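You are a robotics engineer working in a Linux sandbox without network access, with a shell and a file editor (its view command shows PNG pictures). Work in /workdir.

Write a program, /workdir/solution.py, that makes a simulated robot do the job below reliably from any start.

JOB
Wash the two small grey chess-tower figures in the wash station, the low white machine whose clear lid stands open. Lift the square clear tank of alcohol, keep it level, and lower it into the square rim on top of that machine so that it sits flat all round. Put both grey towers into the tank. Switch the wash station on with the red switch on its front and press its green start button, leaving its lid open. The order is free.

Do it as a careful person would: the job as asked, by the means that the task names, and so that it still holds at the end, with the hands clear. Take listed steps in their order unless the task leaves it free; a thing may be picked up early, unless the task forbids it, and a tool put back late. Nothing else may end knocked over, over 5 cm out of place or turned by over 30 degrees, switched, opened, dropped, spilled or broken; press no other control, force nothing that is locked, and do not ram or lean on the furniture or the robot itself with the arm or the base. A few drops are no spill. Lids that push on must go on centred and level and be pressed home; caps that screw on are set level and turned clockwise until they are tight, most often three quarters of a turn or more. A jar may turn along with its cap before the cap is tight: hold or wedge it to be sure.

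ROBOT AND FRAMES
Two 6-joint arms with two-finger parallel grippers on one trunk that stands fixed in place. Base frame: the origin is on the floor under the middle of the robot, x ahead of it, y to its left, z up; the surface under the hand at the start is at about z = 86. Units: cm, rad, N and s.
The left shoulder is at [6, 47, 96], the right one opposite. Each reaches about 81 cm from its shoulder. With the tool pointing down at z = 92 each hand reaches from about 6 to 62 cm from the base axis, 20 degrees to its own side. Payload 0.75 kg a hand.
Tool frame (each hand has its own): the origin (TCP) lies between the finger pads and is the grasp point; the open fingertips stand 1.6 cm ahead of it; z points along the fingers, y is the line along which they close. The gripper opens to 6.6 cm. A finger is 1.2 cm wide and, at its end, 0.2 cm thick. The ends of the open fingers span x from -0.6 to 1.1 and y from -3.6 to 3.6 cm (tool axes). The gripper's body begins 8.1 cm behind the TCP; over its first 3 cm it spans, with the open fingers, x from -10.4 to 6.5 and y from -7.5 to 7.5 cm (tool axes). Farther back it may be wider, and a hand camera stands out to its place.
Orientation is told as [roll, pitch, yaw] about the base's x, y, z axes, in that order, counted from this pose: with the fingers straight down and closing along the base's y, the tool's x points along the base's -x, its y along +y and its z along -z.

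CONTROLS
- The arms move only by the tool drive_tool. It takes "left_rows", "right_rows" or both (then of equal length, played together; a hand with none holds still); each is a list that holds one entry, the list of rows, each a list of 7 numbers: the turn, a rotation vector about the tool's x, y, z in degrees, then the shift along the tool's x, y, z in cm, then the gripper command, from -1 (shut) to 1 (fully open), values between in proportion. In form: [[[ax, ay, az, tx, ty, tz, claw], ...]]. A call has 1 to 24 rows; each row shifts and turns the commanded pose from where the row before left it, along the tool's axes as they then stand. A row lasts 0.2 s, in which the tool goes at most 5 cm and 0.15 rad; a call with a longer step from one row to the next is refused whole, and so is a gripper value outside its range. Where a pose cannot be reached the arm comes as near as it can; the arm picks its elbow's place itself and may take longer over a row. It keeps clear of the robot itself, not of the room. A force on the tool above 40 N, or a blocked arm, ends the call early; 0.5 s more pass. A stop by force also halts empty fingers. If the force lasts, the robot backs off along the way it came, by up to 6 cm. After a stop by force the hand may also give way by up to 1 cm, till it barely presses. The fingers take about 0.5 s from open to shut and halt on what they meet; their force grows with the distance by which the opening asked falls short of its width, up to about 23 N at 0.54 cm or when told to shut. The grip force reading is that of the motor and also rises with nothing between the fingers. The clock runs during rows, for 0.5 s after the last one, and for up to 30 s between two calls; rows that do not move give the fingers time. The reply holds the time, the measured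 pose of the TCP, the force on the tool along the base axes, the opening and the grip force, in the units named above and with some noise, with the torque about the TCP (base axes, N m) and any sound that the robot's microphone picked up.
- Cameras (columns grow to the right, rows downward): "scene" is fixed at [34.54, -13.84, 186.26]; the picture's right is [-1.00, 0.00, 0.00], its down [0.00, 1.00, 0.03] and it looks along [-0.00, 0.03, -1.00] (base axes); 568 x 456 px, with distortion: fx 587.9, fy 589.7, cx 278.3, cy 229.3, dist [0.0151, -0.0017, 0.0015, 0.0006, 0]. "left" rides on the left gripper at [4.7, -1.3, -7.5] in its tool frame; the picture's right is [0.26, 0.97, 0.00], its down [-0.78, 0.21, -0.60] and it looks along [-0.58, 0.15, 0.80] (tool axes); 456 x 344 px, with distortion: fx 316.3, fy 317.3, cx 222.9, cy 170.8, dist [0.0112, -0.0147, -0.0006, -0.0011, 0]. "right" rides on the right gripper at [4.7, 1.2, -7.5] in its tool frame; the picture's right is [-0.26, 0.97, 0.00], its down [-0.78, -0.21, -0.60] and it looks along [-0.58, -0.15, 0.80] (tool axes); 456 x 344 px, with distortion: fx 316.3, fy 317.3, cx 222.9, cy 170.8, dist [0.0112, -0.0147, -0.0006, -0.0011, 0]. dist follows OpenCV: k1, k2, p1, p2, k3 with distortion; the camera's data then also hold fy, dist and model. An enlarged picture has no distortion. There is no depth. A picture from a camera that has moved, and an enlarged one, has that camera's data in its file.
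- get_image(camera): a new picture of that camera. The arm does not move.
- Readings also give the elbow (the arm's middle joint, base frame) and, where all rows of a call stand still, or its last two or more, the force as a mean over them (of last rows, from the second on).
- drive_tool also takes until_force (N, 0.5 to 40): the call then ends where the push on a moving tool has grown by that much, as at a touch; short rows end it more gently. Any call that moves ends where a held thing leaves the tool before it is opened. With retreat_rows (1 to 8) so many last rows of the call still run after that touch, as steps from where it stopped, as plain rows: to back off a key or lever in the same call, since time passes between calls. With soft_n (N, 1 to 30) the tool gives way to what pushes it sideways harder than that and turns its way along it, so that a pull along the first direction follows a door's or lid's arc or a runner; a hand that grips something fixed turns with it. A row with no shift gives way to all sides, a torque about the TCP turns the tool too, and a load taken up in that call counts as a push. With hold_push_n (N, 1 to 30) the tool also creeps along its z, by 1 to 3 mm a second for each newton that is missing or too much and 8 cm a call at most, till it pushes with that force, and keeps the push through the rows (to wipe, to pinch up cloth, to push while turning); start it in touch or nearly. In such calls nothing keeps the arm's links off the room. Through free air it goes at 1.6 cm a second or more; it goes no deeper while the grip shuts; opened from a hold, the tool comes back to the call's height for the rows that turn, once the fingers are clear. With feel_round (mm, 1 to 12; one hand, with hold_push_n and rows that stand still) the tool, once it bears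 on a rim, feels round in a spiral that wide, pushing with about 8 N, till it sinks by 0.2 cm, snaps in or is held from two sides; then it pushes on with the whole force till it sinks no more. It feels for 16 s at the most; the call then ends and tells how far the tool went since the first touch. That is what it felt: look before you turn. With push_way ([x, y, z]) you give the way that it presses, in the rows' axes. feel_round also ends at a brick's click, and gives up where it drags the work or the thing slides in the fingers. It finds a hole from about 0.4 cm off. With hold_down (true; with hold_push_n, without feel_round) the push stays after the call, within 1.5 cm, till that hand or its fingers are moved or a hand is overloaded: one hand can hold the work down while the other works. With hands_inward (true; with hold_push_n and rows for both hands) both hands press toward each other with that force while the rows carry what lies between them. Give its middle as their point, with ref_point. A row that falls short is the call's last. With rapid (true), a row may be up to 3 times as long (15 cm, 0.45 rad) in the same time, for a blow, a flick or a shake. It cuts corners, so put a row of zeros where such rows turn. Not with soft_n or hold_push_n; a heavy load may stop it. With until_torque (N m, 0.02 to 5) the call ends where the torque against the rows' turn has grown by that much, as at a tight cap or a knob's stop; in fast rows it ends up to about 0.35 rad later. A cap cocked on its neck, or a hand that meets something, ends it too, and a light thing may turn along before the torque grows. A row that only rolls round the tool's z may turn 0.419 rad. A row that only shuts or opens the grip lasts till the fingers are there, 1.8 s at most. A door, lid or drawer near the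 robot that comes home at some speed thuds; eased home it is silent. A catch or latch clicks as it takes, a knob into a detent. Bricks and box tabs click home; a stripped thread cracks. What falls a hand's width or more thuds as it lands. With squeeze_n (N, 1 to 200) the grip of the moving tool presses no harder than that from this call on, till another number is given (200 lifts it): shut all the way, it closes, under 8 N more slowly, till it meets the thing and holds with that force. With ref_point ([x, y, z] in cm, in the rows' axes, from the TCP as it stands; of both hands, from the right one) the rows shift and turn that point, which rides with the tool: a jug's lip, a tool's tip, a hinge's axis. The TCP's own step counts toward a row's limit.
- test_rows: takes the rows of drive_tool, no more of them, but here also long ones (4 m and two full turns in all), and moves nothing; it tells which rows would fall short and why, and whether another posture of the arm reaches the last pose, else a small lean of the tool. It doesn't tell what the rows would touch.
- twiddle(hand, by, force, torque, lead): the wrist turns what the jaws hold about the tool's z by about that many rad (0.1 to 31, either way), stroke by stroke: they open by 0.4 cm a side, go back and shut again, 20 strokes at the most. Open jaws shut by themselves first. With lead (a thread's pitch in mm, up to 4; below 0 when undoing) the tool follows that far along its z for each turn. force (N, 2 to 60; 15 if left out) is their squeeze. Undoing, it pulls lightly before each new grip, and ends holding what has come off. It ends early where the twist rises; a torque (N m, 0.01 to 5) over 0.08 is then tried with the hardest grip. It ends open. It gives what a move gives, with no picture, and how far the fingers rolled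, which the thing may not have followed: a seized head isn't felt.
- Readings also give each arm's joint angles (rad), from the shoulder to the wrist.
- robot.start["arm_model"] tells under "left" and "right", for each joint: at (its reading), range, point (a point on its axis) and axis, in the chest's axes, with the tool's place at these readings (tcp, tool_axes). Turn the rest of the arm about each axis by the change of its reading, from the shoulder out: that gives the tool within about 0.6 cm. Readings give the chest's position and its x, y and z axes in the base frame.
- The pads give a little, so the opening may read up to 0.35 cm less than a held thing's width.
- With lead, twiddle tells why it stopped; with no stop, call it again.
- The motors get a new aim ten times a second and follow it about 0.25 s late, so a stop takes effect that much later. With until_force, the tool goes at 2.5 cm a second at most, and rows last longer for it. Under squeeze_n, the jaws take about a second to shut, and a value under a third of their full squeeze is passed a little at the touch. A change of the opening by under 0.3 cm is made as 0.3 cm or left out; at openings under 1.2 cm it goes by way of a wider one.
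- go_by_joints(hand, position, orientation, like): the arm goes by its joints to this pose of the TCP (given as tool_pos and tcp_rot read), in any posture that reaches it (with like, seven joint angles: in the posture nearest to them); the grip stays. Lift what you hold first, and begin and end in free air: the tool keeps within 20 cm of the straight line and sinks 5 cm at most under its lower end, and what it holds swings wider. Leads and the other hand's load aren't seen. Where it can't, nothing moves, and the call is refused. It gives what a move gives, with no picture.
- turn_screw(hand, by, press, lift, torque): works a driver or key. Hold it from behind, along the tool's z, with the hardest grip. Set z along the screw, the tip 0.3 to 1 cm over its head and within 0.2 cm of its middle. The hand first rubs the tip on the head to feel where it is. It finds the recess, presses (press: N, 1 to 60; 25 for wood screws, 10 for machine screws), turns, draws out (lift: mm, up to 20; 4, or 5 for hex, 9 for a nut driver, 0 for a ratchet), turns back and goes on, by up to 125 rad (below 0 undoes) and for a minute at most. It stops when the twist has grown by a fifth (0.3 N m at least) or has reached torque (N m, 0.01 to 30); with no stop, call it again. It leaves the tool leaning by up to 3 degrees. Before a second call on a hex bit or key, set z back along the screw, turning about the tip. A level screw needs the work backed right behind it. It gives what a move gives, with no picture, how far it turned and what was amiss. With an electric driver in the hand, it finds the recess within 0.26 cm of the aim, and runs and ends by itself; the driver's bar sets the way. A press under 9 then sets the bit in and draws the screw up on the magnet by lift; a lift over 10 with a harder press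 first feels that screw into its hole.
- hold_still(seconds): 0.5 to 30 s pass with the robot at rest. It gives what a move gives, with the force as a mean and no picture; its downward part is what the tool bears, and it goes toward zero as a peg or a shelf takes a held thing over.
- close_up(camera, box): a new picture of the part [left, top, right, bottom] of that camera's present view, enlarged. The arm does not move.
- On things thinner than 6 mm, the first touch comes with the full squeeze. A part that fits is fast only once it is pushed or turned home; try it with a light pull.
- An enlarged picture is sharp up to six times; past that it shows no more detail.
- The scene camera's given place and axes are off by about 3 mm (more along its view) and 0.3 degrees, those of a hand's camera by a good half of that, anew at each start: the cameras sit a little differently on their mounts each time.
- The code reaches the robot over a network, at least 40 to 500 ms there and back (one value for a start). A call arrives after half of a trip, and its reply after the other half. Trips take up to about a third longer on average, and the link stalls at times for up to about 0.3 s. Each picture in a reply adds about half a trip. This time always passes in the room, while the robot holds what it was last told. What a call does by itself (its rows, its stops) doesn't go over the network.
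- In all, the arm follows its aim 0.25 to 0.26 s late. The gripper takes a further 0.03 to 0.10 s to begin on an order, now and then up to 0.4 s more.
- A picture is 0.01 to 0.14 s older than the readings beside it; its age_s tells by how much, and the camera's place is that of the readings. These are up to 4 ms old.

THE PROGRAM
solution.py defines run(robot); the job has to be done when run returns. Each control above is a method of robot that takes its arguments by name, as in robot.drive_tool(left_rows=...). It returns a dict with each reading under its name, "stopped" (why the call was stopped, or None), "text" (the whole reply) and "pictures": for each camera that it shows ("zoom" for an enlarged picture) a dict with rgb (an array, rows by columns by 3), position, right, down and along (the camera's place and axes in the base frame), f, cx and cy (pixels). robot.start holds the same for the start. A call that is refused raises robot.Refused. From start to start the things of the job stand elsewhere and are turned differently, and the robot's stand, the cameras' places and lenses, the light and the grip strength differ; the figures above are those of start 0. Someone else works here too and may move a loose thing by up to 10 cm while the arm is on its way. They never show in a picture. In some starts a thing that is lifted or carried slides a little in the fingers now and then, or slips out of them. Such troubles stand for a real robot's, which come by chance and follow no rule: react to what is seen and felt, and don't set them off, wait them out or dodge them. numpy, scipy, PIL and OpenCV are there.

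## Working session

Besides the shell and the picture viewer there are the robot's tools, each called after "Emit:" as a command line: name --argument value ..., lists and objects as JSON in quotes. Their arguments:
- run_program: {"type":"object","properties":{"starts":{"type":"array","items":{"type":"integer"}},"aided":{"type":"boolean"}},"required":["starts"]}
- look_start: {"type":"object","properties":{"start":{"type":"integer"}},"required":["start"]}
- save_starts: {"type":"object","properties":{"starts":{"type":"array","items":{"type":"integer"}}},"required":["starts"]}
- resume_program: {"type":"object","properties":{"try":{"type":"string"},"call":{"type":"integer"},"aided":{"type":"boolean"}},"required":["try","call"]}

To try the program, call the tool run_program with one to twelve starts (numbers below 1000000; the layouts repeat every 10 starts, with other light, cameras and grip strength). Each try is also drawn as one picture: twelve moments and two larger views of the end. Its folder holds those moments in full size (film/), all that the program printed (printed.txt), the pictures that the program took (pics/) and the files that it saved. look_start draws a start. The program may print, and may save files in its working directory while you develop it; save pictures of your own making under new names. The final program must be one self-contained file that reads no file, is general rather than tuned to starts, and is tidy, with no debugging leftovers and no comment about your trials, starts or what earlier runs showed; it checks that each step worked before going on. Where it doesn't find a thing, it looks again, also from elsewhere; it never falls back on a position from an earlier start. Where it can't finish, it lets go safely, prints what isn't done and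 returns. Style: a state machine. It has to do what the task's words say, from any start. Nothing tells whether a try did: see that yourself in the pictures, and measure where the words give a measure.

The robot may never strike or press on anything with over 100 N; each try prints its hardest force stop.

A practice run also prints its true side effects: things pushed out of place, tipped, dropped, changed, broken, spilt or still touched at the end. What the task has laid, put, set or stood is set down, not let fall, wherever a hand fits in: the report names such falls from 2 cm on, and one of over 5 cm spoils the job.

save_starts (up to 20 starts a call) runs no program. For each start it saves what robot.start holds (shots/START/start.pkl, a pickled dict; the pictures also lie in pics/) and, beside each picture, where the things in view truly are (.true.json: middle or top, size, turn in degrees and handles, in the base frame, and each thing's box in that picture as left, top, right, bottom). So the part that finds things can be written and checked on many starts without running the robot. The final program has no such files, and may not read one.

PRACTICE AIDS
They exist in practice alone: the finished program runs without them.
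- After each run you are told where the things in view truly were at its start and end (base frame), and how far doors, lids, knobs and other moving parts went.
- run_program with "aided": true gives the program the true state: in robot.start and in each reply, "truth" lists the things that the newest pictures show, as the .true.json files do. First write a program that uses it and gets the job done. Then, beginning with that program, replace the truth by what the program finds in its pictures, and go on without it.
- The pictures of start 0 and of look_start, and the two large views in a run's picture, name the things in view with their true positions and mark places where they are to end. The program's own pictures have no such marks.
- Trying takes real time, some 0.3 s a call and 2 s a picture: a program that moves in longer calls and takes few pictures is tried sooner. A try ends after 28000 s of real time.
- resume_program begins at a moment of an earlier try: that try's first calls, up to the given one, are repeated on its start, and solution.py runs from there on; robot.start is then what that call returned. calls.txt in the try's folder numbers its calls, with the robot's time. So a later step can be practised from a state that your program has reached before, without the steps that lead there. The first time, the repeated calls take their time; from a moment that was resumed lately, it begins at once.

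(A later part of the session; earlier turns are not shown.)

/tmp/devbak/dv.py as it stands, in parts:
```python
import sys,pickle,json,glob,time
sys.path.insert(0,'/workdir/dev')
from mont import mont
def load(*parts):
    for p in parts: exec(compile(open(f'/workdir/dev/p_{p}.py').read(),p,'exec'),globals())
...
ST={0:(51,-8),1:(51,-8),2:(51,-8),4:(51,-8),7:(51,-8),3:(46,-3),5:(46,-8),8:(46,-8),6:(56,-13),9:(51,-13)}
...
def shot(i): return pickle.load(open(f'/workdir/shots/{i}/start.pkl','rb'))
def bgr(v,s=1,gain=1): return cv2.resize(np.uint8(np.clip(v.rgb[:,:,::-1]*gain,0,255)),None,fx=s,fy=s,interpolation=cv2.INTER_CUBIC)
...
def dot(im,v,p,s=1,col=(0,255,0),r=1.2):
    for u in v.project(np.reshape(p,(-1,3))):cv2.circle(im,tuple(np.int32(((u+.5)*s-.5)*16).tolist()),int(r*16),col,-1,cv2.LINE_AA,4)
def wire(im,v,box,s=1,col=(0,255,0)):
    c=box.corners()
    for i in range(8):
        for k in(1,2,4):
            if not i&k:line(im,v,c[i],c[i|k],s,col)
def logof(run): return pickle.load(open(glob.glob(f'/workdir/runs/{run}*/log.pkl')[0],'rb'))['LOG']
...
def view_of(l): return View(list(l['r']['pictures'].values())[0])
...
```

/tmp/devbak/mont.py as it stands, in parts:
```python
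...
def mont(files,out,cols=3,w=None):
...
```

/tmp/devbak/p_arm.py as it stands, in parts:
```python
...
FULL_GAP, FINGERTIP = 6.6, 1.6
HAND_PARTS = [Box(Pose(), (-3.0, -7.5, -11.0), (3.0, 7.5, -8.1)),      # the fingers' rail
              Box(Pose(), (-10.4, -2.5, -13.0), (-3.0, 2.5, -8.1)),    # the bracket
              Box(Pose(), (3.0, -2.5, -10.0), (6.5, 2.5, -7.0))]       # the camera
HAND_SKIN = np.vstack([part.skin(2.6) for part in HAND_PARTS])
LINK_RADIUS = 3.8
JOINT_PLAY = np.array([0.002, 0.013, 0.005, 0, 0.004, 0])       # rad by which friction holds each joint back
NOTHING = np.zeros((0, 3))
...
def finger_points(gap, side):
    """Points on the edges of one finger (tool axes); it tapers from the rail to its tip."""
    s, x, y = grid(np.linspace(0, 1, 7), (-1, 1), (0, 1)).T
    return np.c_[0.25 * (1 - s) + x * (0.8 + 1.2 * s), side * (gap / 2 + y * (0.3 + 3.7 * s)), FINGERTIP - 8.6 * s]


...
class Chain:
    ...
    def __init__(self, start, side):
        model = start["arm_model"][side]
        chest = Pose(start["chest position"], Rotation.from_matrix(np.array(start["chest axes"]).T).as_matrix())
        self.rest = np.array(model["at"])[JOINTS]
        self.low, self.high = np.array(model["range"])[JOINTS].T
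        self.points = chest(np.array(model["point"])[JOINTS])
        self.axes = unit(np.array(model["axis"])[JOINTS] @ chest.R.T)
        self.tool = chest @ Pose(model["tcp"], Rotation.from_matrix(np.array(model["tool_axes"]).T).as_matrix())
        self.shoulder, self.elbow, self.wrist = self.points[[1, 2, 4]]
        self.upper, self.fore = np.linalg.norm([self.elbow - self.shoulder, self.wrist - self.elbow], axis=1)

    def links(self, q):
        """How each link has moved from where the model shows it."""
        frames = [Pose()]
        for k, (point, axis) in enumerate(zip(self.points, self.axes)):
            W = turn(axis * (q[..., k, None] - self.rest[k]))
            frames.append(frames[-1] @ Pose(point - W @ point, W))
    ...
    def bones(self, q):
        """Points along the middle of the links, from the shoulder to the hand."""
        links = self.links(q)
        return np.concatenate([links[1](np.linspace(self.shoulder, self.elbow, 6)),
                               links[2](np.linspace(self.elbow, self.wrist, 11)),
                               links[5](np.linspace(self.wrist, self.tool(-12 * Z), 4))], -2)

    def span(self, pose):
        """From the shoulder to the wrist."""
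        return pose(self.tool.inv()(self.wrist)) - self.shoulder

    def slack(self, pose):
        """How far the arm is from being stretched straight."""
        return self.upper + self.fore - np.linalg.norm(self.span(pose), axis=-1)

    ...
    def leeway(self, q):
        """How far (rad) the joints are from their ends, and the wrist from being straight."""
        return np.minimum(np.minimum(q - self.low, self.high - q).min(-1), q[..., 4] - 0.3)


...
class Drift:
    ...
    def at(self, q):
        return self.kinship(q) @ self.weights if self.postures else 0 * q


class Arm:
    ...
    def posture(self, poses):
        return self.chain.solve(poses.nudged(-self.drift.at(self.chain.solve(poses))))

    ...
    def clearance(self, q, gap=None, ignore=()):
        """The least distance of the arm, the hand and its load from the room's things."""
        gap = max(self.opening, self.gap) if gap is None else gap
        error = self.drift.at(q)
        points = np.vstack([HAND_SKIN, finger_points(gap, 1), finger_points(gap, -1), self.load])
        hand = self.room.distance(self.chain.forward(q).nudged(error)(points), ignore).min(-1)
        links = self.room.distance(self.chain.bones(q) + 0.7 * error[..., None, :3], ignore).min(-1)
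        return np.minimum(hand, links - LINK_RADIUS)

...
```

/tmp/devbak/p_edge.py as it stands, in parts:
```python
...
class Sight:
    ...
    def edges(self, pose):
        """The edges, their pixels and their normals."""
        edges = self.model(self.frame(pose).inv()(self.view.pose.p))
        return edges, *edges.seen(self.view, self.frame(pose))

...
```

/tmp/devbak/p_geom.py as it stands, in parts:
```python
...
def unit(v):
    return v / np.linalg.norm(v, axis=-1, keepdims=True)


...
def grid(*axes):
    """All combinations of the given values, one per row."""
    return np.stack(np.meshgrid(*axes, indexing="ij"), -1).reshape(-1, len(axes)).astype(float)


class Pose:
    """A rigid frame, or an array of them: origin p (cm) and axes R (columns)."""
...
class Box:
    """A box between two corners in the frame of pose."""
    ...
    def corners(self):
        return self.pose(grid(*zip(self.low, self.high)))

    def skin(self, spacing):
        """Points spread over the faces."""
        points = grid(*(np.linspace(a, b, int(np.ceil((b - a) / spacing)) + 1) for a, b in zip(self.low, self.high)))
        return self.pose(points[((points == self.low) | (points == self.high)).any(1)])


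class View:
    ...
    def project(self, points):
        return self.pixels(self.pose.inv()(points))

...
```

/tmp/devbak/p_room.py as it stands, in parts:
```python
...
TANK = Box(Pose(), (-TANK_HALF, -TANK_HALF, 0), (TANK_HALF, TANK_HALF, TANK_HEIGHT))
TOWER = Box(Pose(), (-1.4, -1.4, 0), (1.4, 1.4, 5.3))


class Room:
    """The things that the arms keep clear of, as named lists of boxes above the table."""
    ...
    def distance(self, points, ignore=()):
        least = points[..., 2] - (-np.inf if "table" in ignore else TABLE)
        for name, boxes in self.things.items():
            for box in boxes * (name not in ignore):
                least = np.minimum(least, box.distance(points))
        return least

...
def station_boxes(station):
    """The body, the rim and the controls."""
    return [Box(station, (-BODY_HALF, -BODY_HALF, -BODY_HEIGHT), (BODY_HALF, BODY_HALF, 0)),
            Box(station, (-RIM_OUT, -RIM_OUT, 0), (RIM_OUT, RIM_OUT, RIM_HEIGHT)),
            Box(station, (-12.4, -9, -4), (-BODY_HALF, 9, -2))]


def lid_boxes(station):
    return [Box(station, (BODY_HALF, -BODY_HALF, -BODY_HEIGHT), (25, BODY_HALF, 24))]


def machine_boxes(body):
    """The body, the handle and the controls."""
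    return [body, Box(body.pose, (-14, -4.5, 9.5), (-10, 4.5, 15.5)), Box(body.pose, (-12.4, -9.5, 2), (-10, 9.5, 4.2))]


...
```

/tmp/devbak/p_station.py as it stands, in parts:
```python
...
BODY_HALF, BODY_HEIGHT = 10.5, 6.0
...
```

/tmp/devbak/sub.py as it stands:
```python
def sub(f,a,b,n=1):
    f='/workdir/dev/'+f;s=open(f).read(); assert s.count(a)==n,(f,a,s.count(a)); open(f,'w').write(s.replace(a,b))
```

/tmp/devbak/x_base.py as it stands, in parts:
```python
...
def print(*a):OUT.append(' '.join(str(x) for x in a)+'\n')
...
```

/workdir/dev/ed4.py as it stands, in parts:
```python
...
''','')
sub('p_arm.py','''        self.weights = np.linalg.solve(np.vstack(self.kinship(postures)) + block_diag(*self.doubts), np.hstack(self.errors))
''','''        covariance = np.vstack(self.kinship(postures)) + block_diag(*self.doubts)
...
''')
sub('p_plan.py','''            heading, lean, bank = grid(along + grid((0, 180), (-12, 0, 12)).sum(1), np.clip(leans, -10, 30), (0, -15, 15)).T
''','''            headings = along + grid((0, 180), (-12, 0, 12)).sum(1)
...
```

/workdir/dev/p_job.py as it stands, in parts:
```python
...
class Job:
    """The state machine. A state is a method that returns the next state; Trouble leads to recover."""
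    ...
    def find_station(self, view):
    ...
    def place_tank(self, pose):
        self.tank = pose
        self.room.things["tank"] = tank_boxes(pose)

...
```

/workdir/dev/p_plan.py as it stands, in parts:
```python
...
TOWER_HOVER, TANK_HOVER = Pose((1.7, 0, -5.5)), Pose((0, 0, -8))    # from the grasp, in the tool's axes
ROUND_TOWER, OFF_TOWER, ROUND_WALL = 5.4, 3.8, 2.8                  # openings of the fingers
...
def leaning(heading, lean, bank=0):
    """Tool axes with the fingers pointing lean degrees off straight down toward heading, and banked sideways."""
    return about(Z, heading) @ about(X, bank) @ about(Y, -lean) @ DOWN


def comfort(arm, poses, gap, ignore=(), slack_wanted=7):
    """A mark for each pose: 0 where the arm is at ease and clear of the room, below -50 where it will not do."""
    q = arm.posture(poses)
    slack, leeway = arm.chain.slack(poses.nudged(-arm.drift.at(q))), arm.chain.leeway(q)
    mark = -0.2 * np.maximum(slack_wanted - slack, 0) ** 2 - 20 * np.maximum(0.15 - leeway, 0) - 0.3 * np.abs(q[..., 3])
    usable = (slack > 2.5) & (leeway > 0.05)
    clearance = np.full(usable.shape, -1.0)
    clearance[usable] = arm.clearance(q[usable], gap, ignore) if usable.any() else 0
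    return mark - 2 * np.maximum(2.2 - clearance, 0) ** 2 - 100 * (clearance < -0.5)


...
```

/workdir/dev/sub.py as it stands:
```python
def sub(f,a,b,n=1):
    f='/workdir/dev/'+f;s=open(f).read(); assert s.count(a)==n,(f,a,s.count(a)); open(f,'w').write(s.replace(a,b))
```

```bash
cd /workdir/dev; cat > /tmp/e.py <<'E'
import sys;sys.path.insert(0,'/workdir/dev')
from sub import sub
# ---- true shapes of the links
sub('p_arm.py','''LINK_RADIUS = 3.8
''','''LINK_PARTS = [(2, (-34, -24), (-5.3, 5.3), 2.5), (2, (-23, -11), (-2, 2), 1.0),      # link; its reach from the wrist
              (3, (-10, -5), (-4.6, 2.3), 1.9), (3, (-4, 2), (-2.4, 2.4), 1.9),      # and across; half its height
              (4, (2, 9), (-2.4, 2.4), 3.0)]
LINK_DOUBT = 0.4
''')
sub('p_arm.py','''        self.upper, self.fore = np.linalg.norm([self.elbow - self.shoulder, self.wrist - self.elbow], axis=1)
''','''        self.upper, self.fore = np.linalg.norm([self.elbow - self.shoulder, self.wrist - self.elbow], axis=1)
        self.edges = []
        for link, along, across, half in LINK_PARTS:
            x, y = self.axes[3 if link < 4 else 5], self.axes[2 if link < 3 else 4]
            frame = Pose(self.wrist, np.c_[x, y, np.cross(x, y)])
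            self.edges.append((link, frame(grid(np.linspace(*along, 7), across, (-half, half)))))
''')
sub('p_arm.py','''    def span(self, pose):''','''    def skin(self, q):
        """Points on the long edges of the links, from the elbow to the hand."""
        links = self.links(q)
        return np.concatenate([links[link](points) for link, points in self.edges], -2)

    def span(self, pose):''')
sub('p_arm.py','''        links = self.room.distance(self.chain.bones(q) + 0.7 * error[..., None, :3], ignore).min(-1)
        return np.minimum(hand, links - LINK_RADIUS)''','''        links = self.room.distance(self.chain.skin(q) + 0.7 * error[..., None, :3], ignore).min(-1)
        return np.minimum(hand, links - LINK_DOUBT)''')
# ---- machines
sub('p_room.py','''def machine_boxes(body):
    """The body, the handle and the controls."""
    return [body, Box(body.pose, (-14, -4.5, 9.5), (-10, 4.5, 15.5)), Box(body.pose, (-12.4, -9.5, 2), (-10, 9.5, 4.2))]
''','''def machine_boxes(corner, side, sizes):
    """The base, the lid, its handle and the controls. corner: of the foot, at the front and toward the station."""
    depth, width, height = sizes[0]
    middle = corner @ Pose((depth, side * width, 0))
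    return [Box(middle, (-x - 0.2, -y - 0.2, 0), (x + 0.2, y + 0.2, z + 0.2)) for x, y, z in sizes] + [
        Box(middle, (-depth - 3.2, -4.5, height + 3), (-depth, 4.5, height + 6)),
        Box(middle, (-depth - 2, -9.8, 2), (-depth, 9.8, 4.2))]


def unseen_boxes(station, side):
    """Where a machine may stand on a side that has not been looked at."""
    return [Box(station @ Pose(side * 48 * Y), (-12, -24, -BODY_HEIGHT), (15, 24, 26))]
''')
sub('p_room.py','''TOWER = Box(Pose(), (-1.4, -1.4, 0), (1.4, 1.4, 5.3))
''','''TOWER = Box(Pose(), (-1.4, -1.4, 0), (1.4, 1.4, 5.3))
CHAMBER = ((10.2, 11.0, 6.4), (9.7, 10.2, 21.5))        # half depth, half width and top of the base and of the lid
PRINTER = ((10.7, 10.5, 9.4), (10.4, 9.3, 31.6))
''')
E
python /tmp/e.py
cat > h5.py <<'E'
"""offline Job with the true room"""
from dv import *
import dv;dv.load('job');from dv import *
class Rb:
    class Refused(Exception): pass
def true_machines(st): return machine_boxes(st@Pose((-11.2,27,-6)),1,((10.2,11.0,6.4),(9.7,10.2,21.5)))+machine_boxes(st@Pose((-10.7,-32,-6)),-1,((10.7,10.5,9.4),(10.4,9.3,31.6)))
def setup(i):
    r=Rb();r.start=shot(i);j=Job(r);st=Pose([*ST[i%10],92]);j.station=st;j.front=-20.5;j.table=st@Pose((-20.5,0,-6))
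    j.room.things.update(station=station_boxes(st),lid=lid_boxes(st),machines=true_machines(st))
    j.place_tank(st@Pose((-4,-21,-6)));return j
E
cat > /tmp/t.py <<'E'
import sys;sys.path.insert(0,'/workdir/dev')
from h5 import *
j=setup(8);a=j.left;ims=[]
for c in j.arms: print(c.chain.axes, unit(c.chain.wrist-c.chain.elbow), unit(c.chain.tool.p-c.chain.wrist))
for l in logof('030_start8'):
    if 'meta' not in l: continue
    m=l['meta'];v=view_of(l);v.pose=Pose(*m['cam']);v.rgb=255*(v.rgb/255)**.6;s=1.4 if v.size[0]<500 else 1.12;im=bgr(v,s,1)
    dot(im,v,a.chain.skin(m['q'])+.7*m['err'][:3],s,(0,255,255),1.5);ims.append(im)
mont([ims[k] for k in (0,1,4,5)],'/workdir/dev/m.png',2,638)
E
python /tmp/t.py
```

```text
[[ 0.    0.   -1.  ]
 [ 0.    1.    0.  ]
 [ 0.    1.    0.  ]
 [-0.95  0.   -0.32]
 [ 0.    1.   -0.  ]
 [ 0.01  0.    1.  ]] [ 0.95 -0.    0.32] [-0.01  0.   -1.  ]
[[ 0.    0.    1.  ]
 [-0.75  0.66  0.  ]
 [-0.75  0.66  0.  ]
 [ 0.63  0.72  0.28]
 [-0.75  0.66 -0.  ]
 [-0.01 -0.01 -1.  ]] [0.63 0.72 0.28] [-0.01 -0.01 -1.  ]
```

View /workdir/dev/m.png

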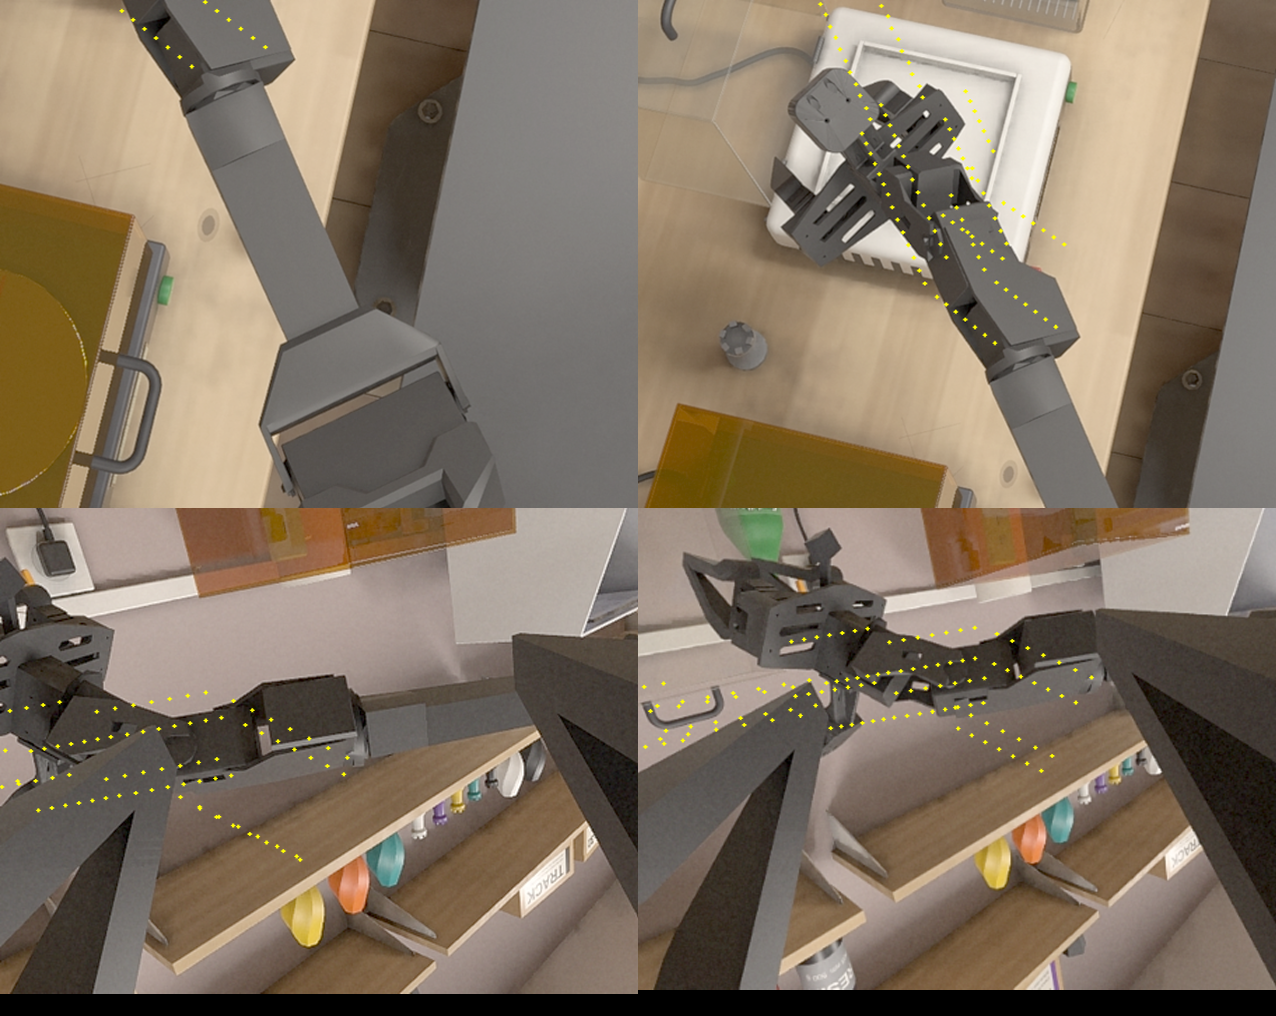

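```bash
cd /workdir/dev; cat > /tmp/e.py <<'E'
import sys;sys.path.insert(0,'/workdir/dev')
from sub import sub
sub('p_arm.py','''            x, y = self.axes[3 if link < 4 else 5], self.axes[2 if link < 3 else 4]
''','''            x, y = unit(self.wrist - self.elbow if link < 4 else self.tool.p - self.wrist), self.axes[4]
''')
E
python /tmp/e.py; cat > /tmp/t.py <<'E'
import sys;sys.path.insert(0,'/workdir/dev')
from h5 import *
j=setup(8);a=j.left;ims=[]
for l in logof('030_start8'):
    if 'meta' not in l: continue
    m=l['meta'];v=view_of(l);v.pose=Pose(*m['cam']);v.rgb=255*(v.rgb/255)**.6;s=1.4 if v.size[0]<500 else 1.12;im=bgr(v,s,1)
    dot(im,v,a.chain.skin(m['q'])+.7*m['err'][:3],s,(0,255,255),1.5);ims.append(im)
ims=[ims[k] for k in (0,1,4,5)]
for i in (104,129):
    j=setup(i);v=j.overview;v.rgb=255*(v.rgb/255)**.6;im=bgr(v,2.5,1)
    for a in j.arms:dot(im,v,a.chain.skin(a.q),2.5,(0,255,255),1.5)
    c=np.int32(v.project(j.right.chain.bones(j.right.q)[12])*2.5);c=np.clip(c,(320,250),(1420-320,1140-250));ims.append(im[c[1]-250:c[1]+250,c[0]-320:c[0]+320])
mont(ims,'/workdir/dev/m.png',3,560)
E
python /tmp/t.py
```

```text
(no output)
```

View /workdir/dev/m.png

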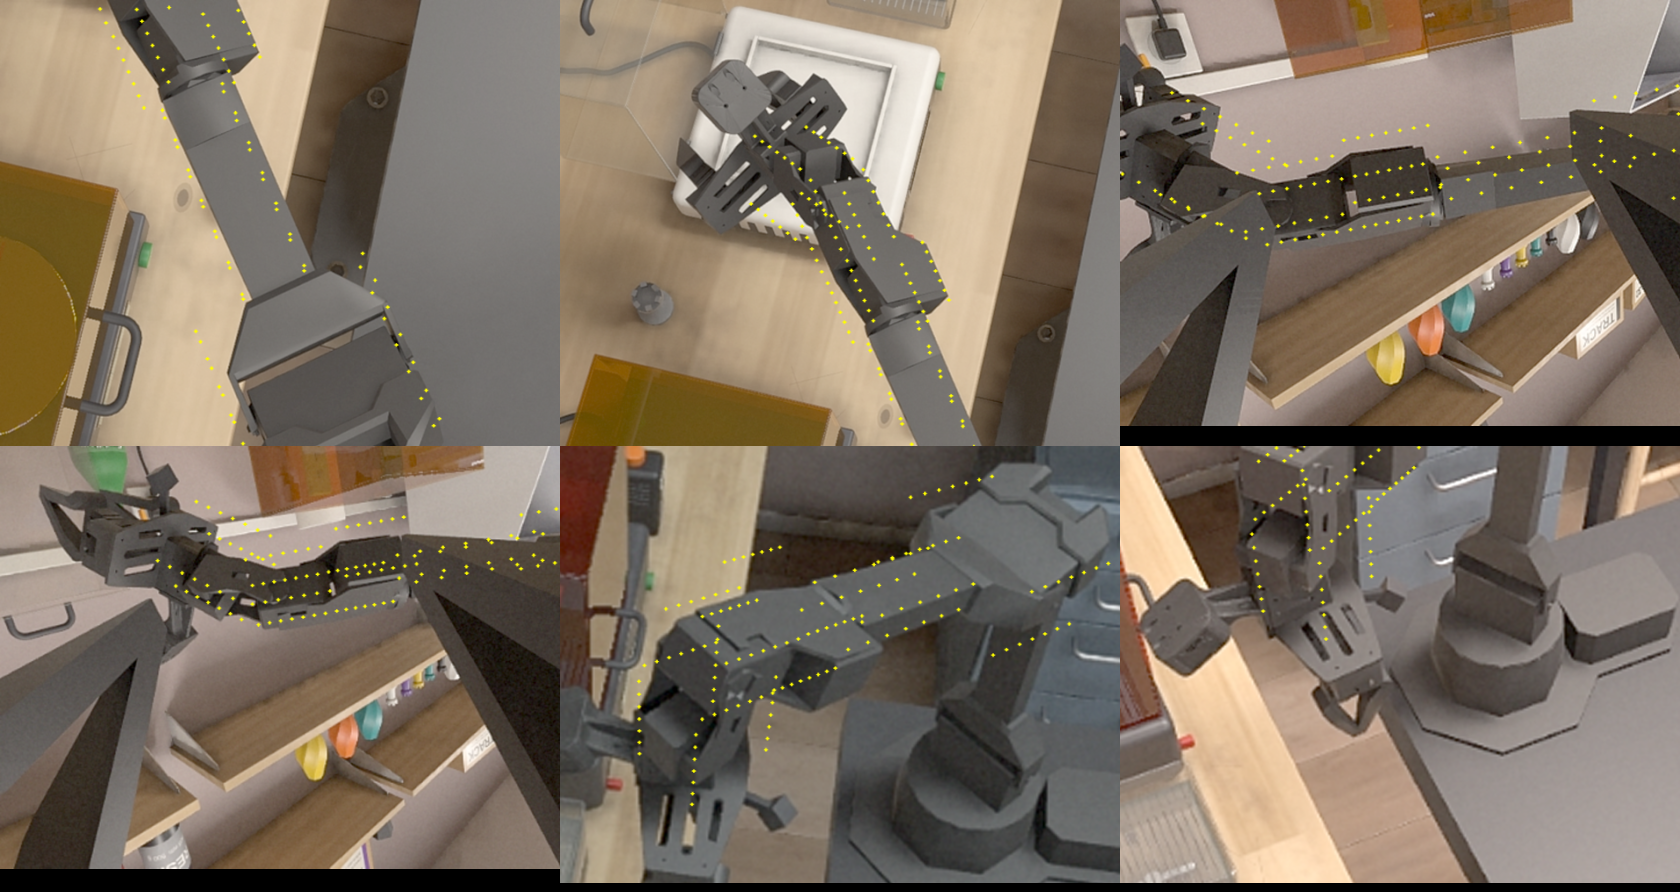

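```bash
cd /workdir/dev; cat > /tmp/e.py <<'E'
import sys;sys.path.insert(0,'/workdir/dev')
from sub import sub
sub('p_arm.py','''LINK_PARTS = [(2, (-34, -24), (-5.3, 5.3), 2.5), (2, (-23, -11), (-2, 2), 1.0),      # link; its reach from the wrist
              (3, (-10, -5), (-4.6, 2.3), 1.9), (3, (-4, 2), (-2.4, 2.4), 1.9),      # and across; half its height
              (4, (2, 9), (-2.4, 2.4), 3.0)]
''','''LINK_PARTS = [(2, (-34, -25), (-5.3, 5.3), (-2.5, 2.5)),               # a link, and a box on it: from the wrist
              (2, (-24, -11), (-2.0, 2.0), (-1.0, 1.0)),               # along the link, outward and upward
              (3, (-10, -5), (-4.6, 2.3), (-1.9, 1.9)),
              (3, (-4, 2), (-2.4, 2.4), (-1.9, 1.9)),
              (4, (2, 9), (-2.4, 2.4), (-2.0, 3.8))]
''')
sub('p_arm.py','''        for link, along, across, half in LINK_PARTS:''','''        for link, along, outward, upward in LINK_PARTS:''')
sub('p_arm.py','''            frame = Pose(self.wrist, np.c_[x, y, np.cross(x, y)])
            self.edges.append((link, frame(grid(np.linspace(*along, 7), across, (-half, half)))))
''','''            axes = np.array([x, y * np.sign(self.shoulder[1]), np.cross(x, y)])
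            self.edges.append((link, self.wrist + grid(np.linspace(*along, 7), outward, upward) @ axes))
''')
sub('p_plan.py','100 * (clearance < -0.5)','100 * (clearance < 0.1)')
E
python /tmp/e.py; cat > k1.py <<'E'
"""best true clearance of a pick, over where towers can be moved to (within 10 cm of where they start)"""
from h5 import *
def best(j,t,arm,leans,banks,hs=10,short=0):
    h,l,b=grid(np.arange(-180,180,hs),leans,banks).T
    P=Pose(t(4.5*Z),leaning(h,l,b))@Pose(-short*Z);q=arm.posture(P);H=P@TOWER_HOVER
    sl=np.minimum(arm.chain.slack(P),arm.chain.slack(H));lw=np.minimum(arm.chain.leeway(q),arm.chain.leeway(arm.posture(H)))
    ok=(sl>2.5)&(lw>.05)
    if not ok.any(): return -9
    return np.minimum(arm.clearance(q[ok],ROUND_TOWER),arm.clearance(arm.posture(H[ok]),FULL_GAP)).max()
if __name__=='__main__':
  for i in map(int,sys.argv[1:]):
    j=setup(i);print('layout',i,j.station.p,(np.array(TW[i])-ST[i]).ravel())
    ys=np.arange(26,12,-2);print('   '+''.join('%5.0f'%y for y in ys)+'   fine, short')
    starts=np.array(TW[i])-ST[i]
    for x in np.arange(21,-9,-2):
        row=['','']
        for y in ys:
            t=j.station@Pose((x,y,-6))
            if j.room.distance(t(np.outer([.5,3,5],Z)),["table"]).min()<2.4 or np.linalg.norm(starts-(x,y),axis=1).min()>10: row=[r+'    .' for r in row];continue
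            row[0]+='%5.1f'%best(j,t,j.left,np.arange(0,71,10),np.arange(-30,31,10))
            row[1]+='%5.1f'%best(j,t,j.left,np.arange(20,76,5),np.arange(-30,31,10),5,.8) if x>3 else '     '
        if row[0].strip(' .'):print('%3.0f'%x+row[0]+' |'+row[1],flush=True)
E
(python k1.py 8 9 > /tmp/a.txt &  python k1.py 6 4 >/tmp/b.txt; wait); cat /tmp/a.txt /tmp/b.txt
```

```text
layout 8 [46. -8. 92.] [-17.8  23.   10.3  19.5]
      26   24   22   20   18   16   14   fine, short
 19    . -1.3 -0.9 -0.8 -1.3 -1.4    . |    . -0.8 -0.6 -0.8 -0.8 -1.0    .
 17 -1.1 -0.5 -0.3 -0.4 -0.4 -0.8 -1.3 | -0.7 -0.2 -0.2 -0.1 -0.3 -0.4 -0.9
 15 -0.4 -0.3 -0.0  0.2  0.0 -0.3 -0.9 | -0.4  0.2  0.3  0.5  0.3  0.2 -0.6
 13 -0.7 -0.1  0.6  0.5  0.4  0.3 -0.4 | -0.3  0.3  0.8  1.0  0.9  0.7 -0.1
 11    . -0.1  0.7  1.2  1.1  0.7  0.4 |    .  0.2  1.2  1.4  1.4  1.1  0.8
  9    . -0.3  1.3  1.4  1.3  1.2  1.1 |    .  0.2  1.5  1.9  1.9  1.7  1.3
  7    . -0.3  1.3  1.8  1.9  1.7  1.6 |    .  0.3  1.9  2.3  2.3  2.2  1.5
  5    . -0.3  1.6  2.3  2.2  2.0  1.8 |    .  0.6  2.0  2.5  2.6  2.4  1.8
  3    . -0.0  1.7  2.3  2.2  2.4  2.0 |    .                              
  1    .    .  1.7  2.3  2.4  2.4    . |    .    .                        .
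layout 9 [ 51. -13.  92.] [-6.3 23.4  0.5 15.5]
      26   24   22   20   18   16   14   fine, short
  9    .    .    .  1.2  1.3  0.6 -0.2 |    .    .    .  1.3  1.5  1.4  0.1
  7    .    .  0.7  1.2  1.4  1.0 -0.1 |    .    .  1.2  1.6  1.9  1.4  0.2
  5    . -0.3  0.9  1.4  1.8  1.4  0.4 |    . -0.1  1.3  1.9  2.2  1.9  0.7
  3    . -0.3  1.2  1.5  2.1  1.4  1.1 |    .                              
  1    . -0.3  1.2  1.5  2.1  1.6  1.6 |    .                              
 -1    . -0.3  1.2  2.0  2.1  1.8  1.6 |    .                              
 -3    . -0.1  1.6  2.3  2.2  2.0  1.8 |    .                              
 -5    . -0.0  1.6  2.3  2.2  2.2  2.2 |    .                              
 -7    .  0.3  1.8  2.3  2.3  2.4  2.2 |    .                              
layout 6 [ 56. -13.  92.] [-13.6  18.2   0.3  16.9]
      26   24   22   20   18   16   14   fine, short
  9    .    .    . -0.1  0.1  0.2 -0.1 |    .    .    .  0.4  0.8  1.4  0.1
  7    . -1.3 -0.6  0.5  1.3  1.1 -0.1 |    . -0.9  0.2  0.9  1.5  1.4  0.2
  5    . -0.8  0.1  0.9  1.3  1.4 -0.0 |    . -0.4  0.5  1.1  1.8  1.6  0.7
  3    . -0.6  0.6  1.2  1.8  1.4  0.4 |    .                              
  1    . -0.3  1.0  1.3  2.1  1.4  0.7 |    .                              
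 -1    . -0.3  1.3  1.7  2.1  1.4  1.4 |    .                              
 -3    . -0.1  1.5  2.2  2.1  1.6  1.6 |    .                              
 -5    . -0.0  1.6  2.2  2.1  1.7  1.6 |    .                              
 -7    .  0.3  1.6  2.4  2.2  2.0  1.8 |    .                              
layout 4 [51. -8. 92.] [-19.1   4.7   0.8  16.5]
      26   24   22   20   18   16   14   fine, short
  9    .    .  1.3  1.4  1.3  1.2  0.1 |    .    .  1.5  2.0  1.9  1.7  0.5
  7    . -0.4  1.3  1.5  2.1  1.4  1.1 |    .  0.1  1.5  2.3  2.2  1.7  1.1
  5    . -0.2  1.3  2.3  2.1  1.6  1.6 |    .  0.2  1.7  2.4  2.6  2.1  1.3
  3    . -0.2  1.6  2.3  2.1  1.7  1.7 |    .                              
  1    . -0.2  1.6  2.3  2.2  2.0  2.0 |    .                              
 -1    .  0.0  1.6  2.3  2.2  2.4  2.0 |    .                              
 -3    .  0.2  1.8  2.3  2.4  2.4  2.2 |    .                              
 -5    .  0.4  1.8  2.4  2.4  2.9  2.2 |    .                              
 -7    .    .  1.8  2.5  2.5  2.9  2.7 |    .    .                         
```

```bash
cd /workdir/dev; cat > k5.py <<'E'
from h5 import *
def parts(j,a,P,gap):
    q=a.posture(P);out=[]
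    for nm,pts in (('rail',P(HAND_PARTS[0].skin(2.6))),('brk',P(HAND_PARTS[1].skin(2.6))),('cam',P(HAND_PARTS[2].skin(2.6))),('fing',P(np.vstack([finger_points(gap,1),finger_points(gap,-1)]))),('link',a.chain.skin(q))):
        ds={k:min(b.distance(pts).min() for b in v) for k,v in j.room.things.items() if v};ds['table']=pts[:,2].min()-86
        k=min(ds,key=ds.get);d=ds[k]-(.4 if nm=='link' else 0)
        if d<1.6: out.append('%s-%s %.1f'%(nm,k[:4],d))
    return ' '.join(out)+' sl %.1f lw %.2f'%(a.chain.slack(P),a.chain.leeway(q))
def best(j,t,short,gap,z=4.5,least=2.5):
    a=j.left;x=grid(np.arange(-90,100,10),np.arange(20,81,10),np.arange(-40,41,10))
    for step in (4,2,1,0):
        h,l,b=x.T;P=Pose(t(z*Z),leaning(h,l,b))@Pose(-short*Z);q=a.posture(P)
        s=np.minimum(a.chain.slack(P)-least+1,(a.chain.leeway(q)-.05)*20+1);ok=s>0
        s[ok]=np.minimum(s[ok],a.clearance(q[ok],gap));s[~ok]=-9
        top=x[np.argsort(-s)[:5]];k=s.argmax();Pk=P[k]
        x=(top[:,None]+step*grid(*[(-1,0,1)]*3)).reshape(-1,3)
    return '%.1f'%s[k],top[0],parts(j,a,Pk,gap),'| hover',parts(j,a,Pk@TOWER_HOVER,6.6)
for i,pts in ((8,[(18.5,15.4),(19,20),(17,22),(16,17),(15,23.4)]),(6,[(9,15),(9,20),(7,23)]),(9,[(9.1,14.4),(-6.3,23.4),(3,23.4)])):
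    j=setup(i)
    for x,y in pts:
        for short,gap,z in ((0,5.4,4.5),(.9,4.4,4.8)): print(i,x,y,*best(j,j.station@Pose((x,y,-6)),short,gap,z),flush=True)
E
python k5.py
```

```text
8 18.5 15.4 -0.9 [  9.  72. -43.] rail-tabl -0.9 cam-stat -0.9 fing-lid -0.9 link-mach -0.9 sl 5.8 lw 0.26 | hover rail-tabl -0.8 cam-stat -1.8 fing-lid -0.3 link-stat 0.6 sl 9.1 lw 0.12
8 18.5 15.4 -0.5 [  4.  78. -33.] rail-tabl -0.2 cam-tabl -0.5 fing-lid -0.5 link-mach -0.5 sl 6.4 lw 0.28 | hover rail-tabl -0.6 cam-stat -1.1 fing-lid -0.2 link-stat -0.1 sl 9.7 lw 0.23
8 19 20 -0.5 [ 35.  66. -45.] rail-tabl -0.4 brk-mach 1.3 cam-lid 0.2 fing-tabl 0.5 link-mach -0.5 sl 3.0 lw 0.16 | hover rail-tabl 0.1 cam-stat -1.4 fing-lid -0.3 link-stat -0.8 sl 4.1 lw 0.23
8 19 20 -0.4 [ 30.  71. -43.] rail-lid -0.3 brk-mach 1.1 cam-stat 0.2 fing-tabl 1.1 link-mach -0.4 sl 3.7 lw 0.19 | hover rail-tabl -0.1 cam-stat -1.8 fing-lid 0.0 link-stat -1.0 sl 5.0 lw 0.25
8 17 22 0.1 [ 39.  69. -35.] rail-lid 0.1 brk-mach 0.8 cam-tabl 0.2 fing-tabl 1.2 link-mach 0.1 sl 3.0 lw 0.17 | hover rail-tabl 0.6 cam-stat -1.8 fing-lid 0.2 link-stat -0.8 sl 3.4 lw 0.19
8 17 22 0.4 [ 48.  62. -44.] rail-lid 0.4 brk-mach 0.4 cam-stat 0.6 link-mach 0.4 sl 2.7 lw 0.18 | hover rail-lid 0.9 cam-stat -1.3 fing-lid 0.2 link-stat 0.3 sl 2.7 lw 0.19
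8 16 17 0.0 [ 15.  70. -31.] rail-lid 0.4 cam-tabl 0.0 fing-lid 0.0 link-mach 0.1 sl 6.5 lw 0.32 | hover rail-stat 0.8 cam-stat -1.3 fing-stat 0.6 link-stat 1.1 sl 9.1 lw 0.41
8 16 17 0.4 [ 10.  72. -22.] rail-stat 0.7 cam-tabl 0.4 fing-lid 0.4 link-mach 0.4 sl 7.4 lw 0.36 | hover rail-stat 0.6 cam-stat 0.1 fing-stat 0.5 sl 10.3 lw 0.45
8 15 23.4 0.5 [31. 70.  8.] rail-stat 0.6 cam-tabl 0.5 fing-mach 0.9 link-mach 0.5 sl 2.9 lw 0.18 | hover rail-stat -1.7 cam-tabl 0.8 fing-stat -0.1 link-stat -0.3 sl 3.8 lw 0.23
8 15 23.4 0.7 [24. 69. 23.] rail-lid 0.7 cam-tabl 0.8 fing-mach 1.3 link-mach 0.7 sl 3.5 lw 0.22 | hover rail-stat -1.4 cam-tabl 1.2 fing-stat 0.6 link-stat 0.2 sl 4.9 lw 0.28
6 9 15 0.8 [  0.  63. -36.] rail-tabl 0.9 cam-tabl 0.9 fing-stat 0.8 link-mach 1.0 sl 3.4 lw 0.15 | hover rail-mach 0.8 brk-mach 1.1 cam-stat 1.5 fing-stat 1.2 sl 7.7 lw 0.20
6 9 15 1.4 [ -1.  63. -32.] rail-mach 1.5 cam-stat 1.4 fing-stat 1.4 link-mach 1.4 sl 3.9 lw 0.17 | hover rail-mach 1.2 brk-mach 1.5 fing-stat 1.5 sl 8.2 lw 0.21
6 9 20 0.8 [-20.  56.  43.] rail-tabl 0.9 cam-mach 0.9 fing-tabl 1.2 sl 2.3 lw 0.17 | hover rail-mach 0.1 cam-mach 0.1 fing-mach 0.8 sl 6.6 lw 0.39
6 9 20 0.8 [ 1. 69. 19.] rail-mach 0.8 cam-tabl 0.9 sl 2.3 lw 0.15 | hover rail-stat 0.9 cam-tabl 1.3 fing-mach 1.4 sl 5.8 lw 0.33
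6 7 23 0.1 [ 0. 61. 44.] rail-mach 0.1 cam-mach 0.4 fing-mach 0.4 sl 1.6 lw 0.10 | hover rail-stat 0.8 cam-mach 1.2 fing-mach 0.9 sl 4.6 lw 0.28
6 7 23 0.5 [ 0. 62. 46.] rail-tabl 0.5 cam-mach 0.6 fing-mach 1.1 sl 2.0 lw 0.13 | hover rail-stat 0.6 cam-mach 1.4 fing-mach 1.4 sl 4.9 lw 0.29
9 9.1 14.4 0.5 [ 26.  39. -37.] cam-stat 0.5 fing-stat 0.5 link-mach 0.6 sl 2.5 lw 0.25 | hover fing-stat 1.5 sl 5.2 lw 0.43
9 9.1 14.4 1.0 [ -2.  62. -35.] rail-mach 1.4 cam-stat 1.0 fing-stat 1.0 link-mach 1.0 sl 7.3 lw 0.16 | hover rail-mach 1.2 brk-mach 1.1 fing-stat 1.3 sl 11.5 lw 0.23
9 -6.3 23.4 1.4 [ 77.  45. -29.] fing-tabl 1.4 sl 3.5 lw 0.30 | hover cam-stat 1.3 sl 0.2 lw 0.09
9 -6.3 23.4 2.3 [ 85.  38. -41.]  sl 4.8 lw 0.15 | hover  sl 1.5 lw 0.24
9 3 23.4 0.6 [ 53.  59. -27.] brk-mach 0.6 fing-mach 0.6 sl 2.1 lw 0.17 | hover cam-stat -0.6 sl 0.7 lw 0.08
9 3 23.4 1.1 [ 46.  57. -17.] brk-mach 1.1 fing-mach 1.1 sl 2.7 lw 0.24 | hover cam-stat 0.0 sl 1.8 lw 0.21
```

```bash
cd /workdir/dev; cat > /tmp/t.py <<'E'
import sys;sys.path.insert(0,'/workdir/dev')
from h5 import *
ims=[]
for run,n in (('029_start148',9),('029_start106',9)):
    l=[l for l in logof(run) if l['n']==n][0];m=l['meta'];v=view_of(l);v.pose=Pose(*m['cam']);S=Pose(*m['station']);im=bgr(v,2,1.1)
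    wire(im,v,Box(S,(10.5,-9.8,.3),(24.5,9.8,21)),2,(255,0,0));ims.append(im[200:,:600])
for i in (148,121):
    j=setup(i);v=j.overview;j.station=None;j.find_station(v);im=bgr(v,3,1.1);dot(im,v,Box(j.station,(10.5,-9.8,.3),(24.5,9.8,21)).corners(),3,(255,0,0),2.5)
    c=np.int32(v.project(j.station((17,0,10)))*3);c=np.clip(c,(300,244),(1704-300,1368-244));ims.append(im[c[1]-244:c[1]+244,c[0]-300:c[0]+300])
mont(ims,'/workdir/dev/m.png',2,600)
E
python /tmp/t.py
```

```text
(no output)
```

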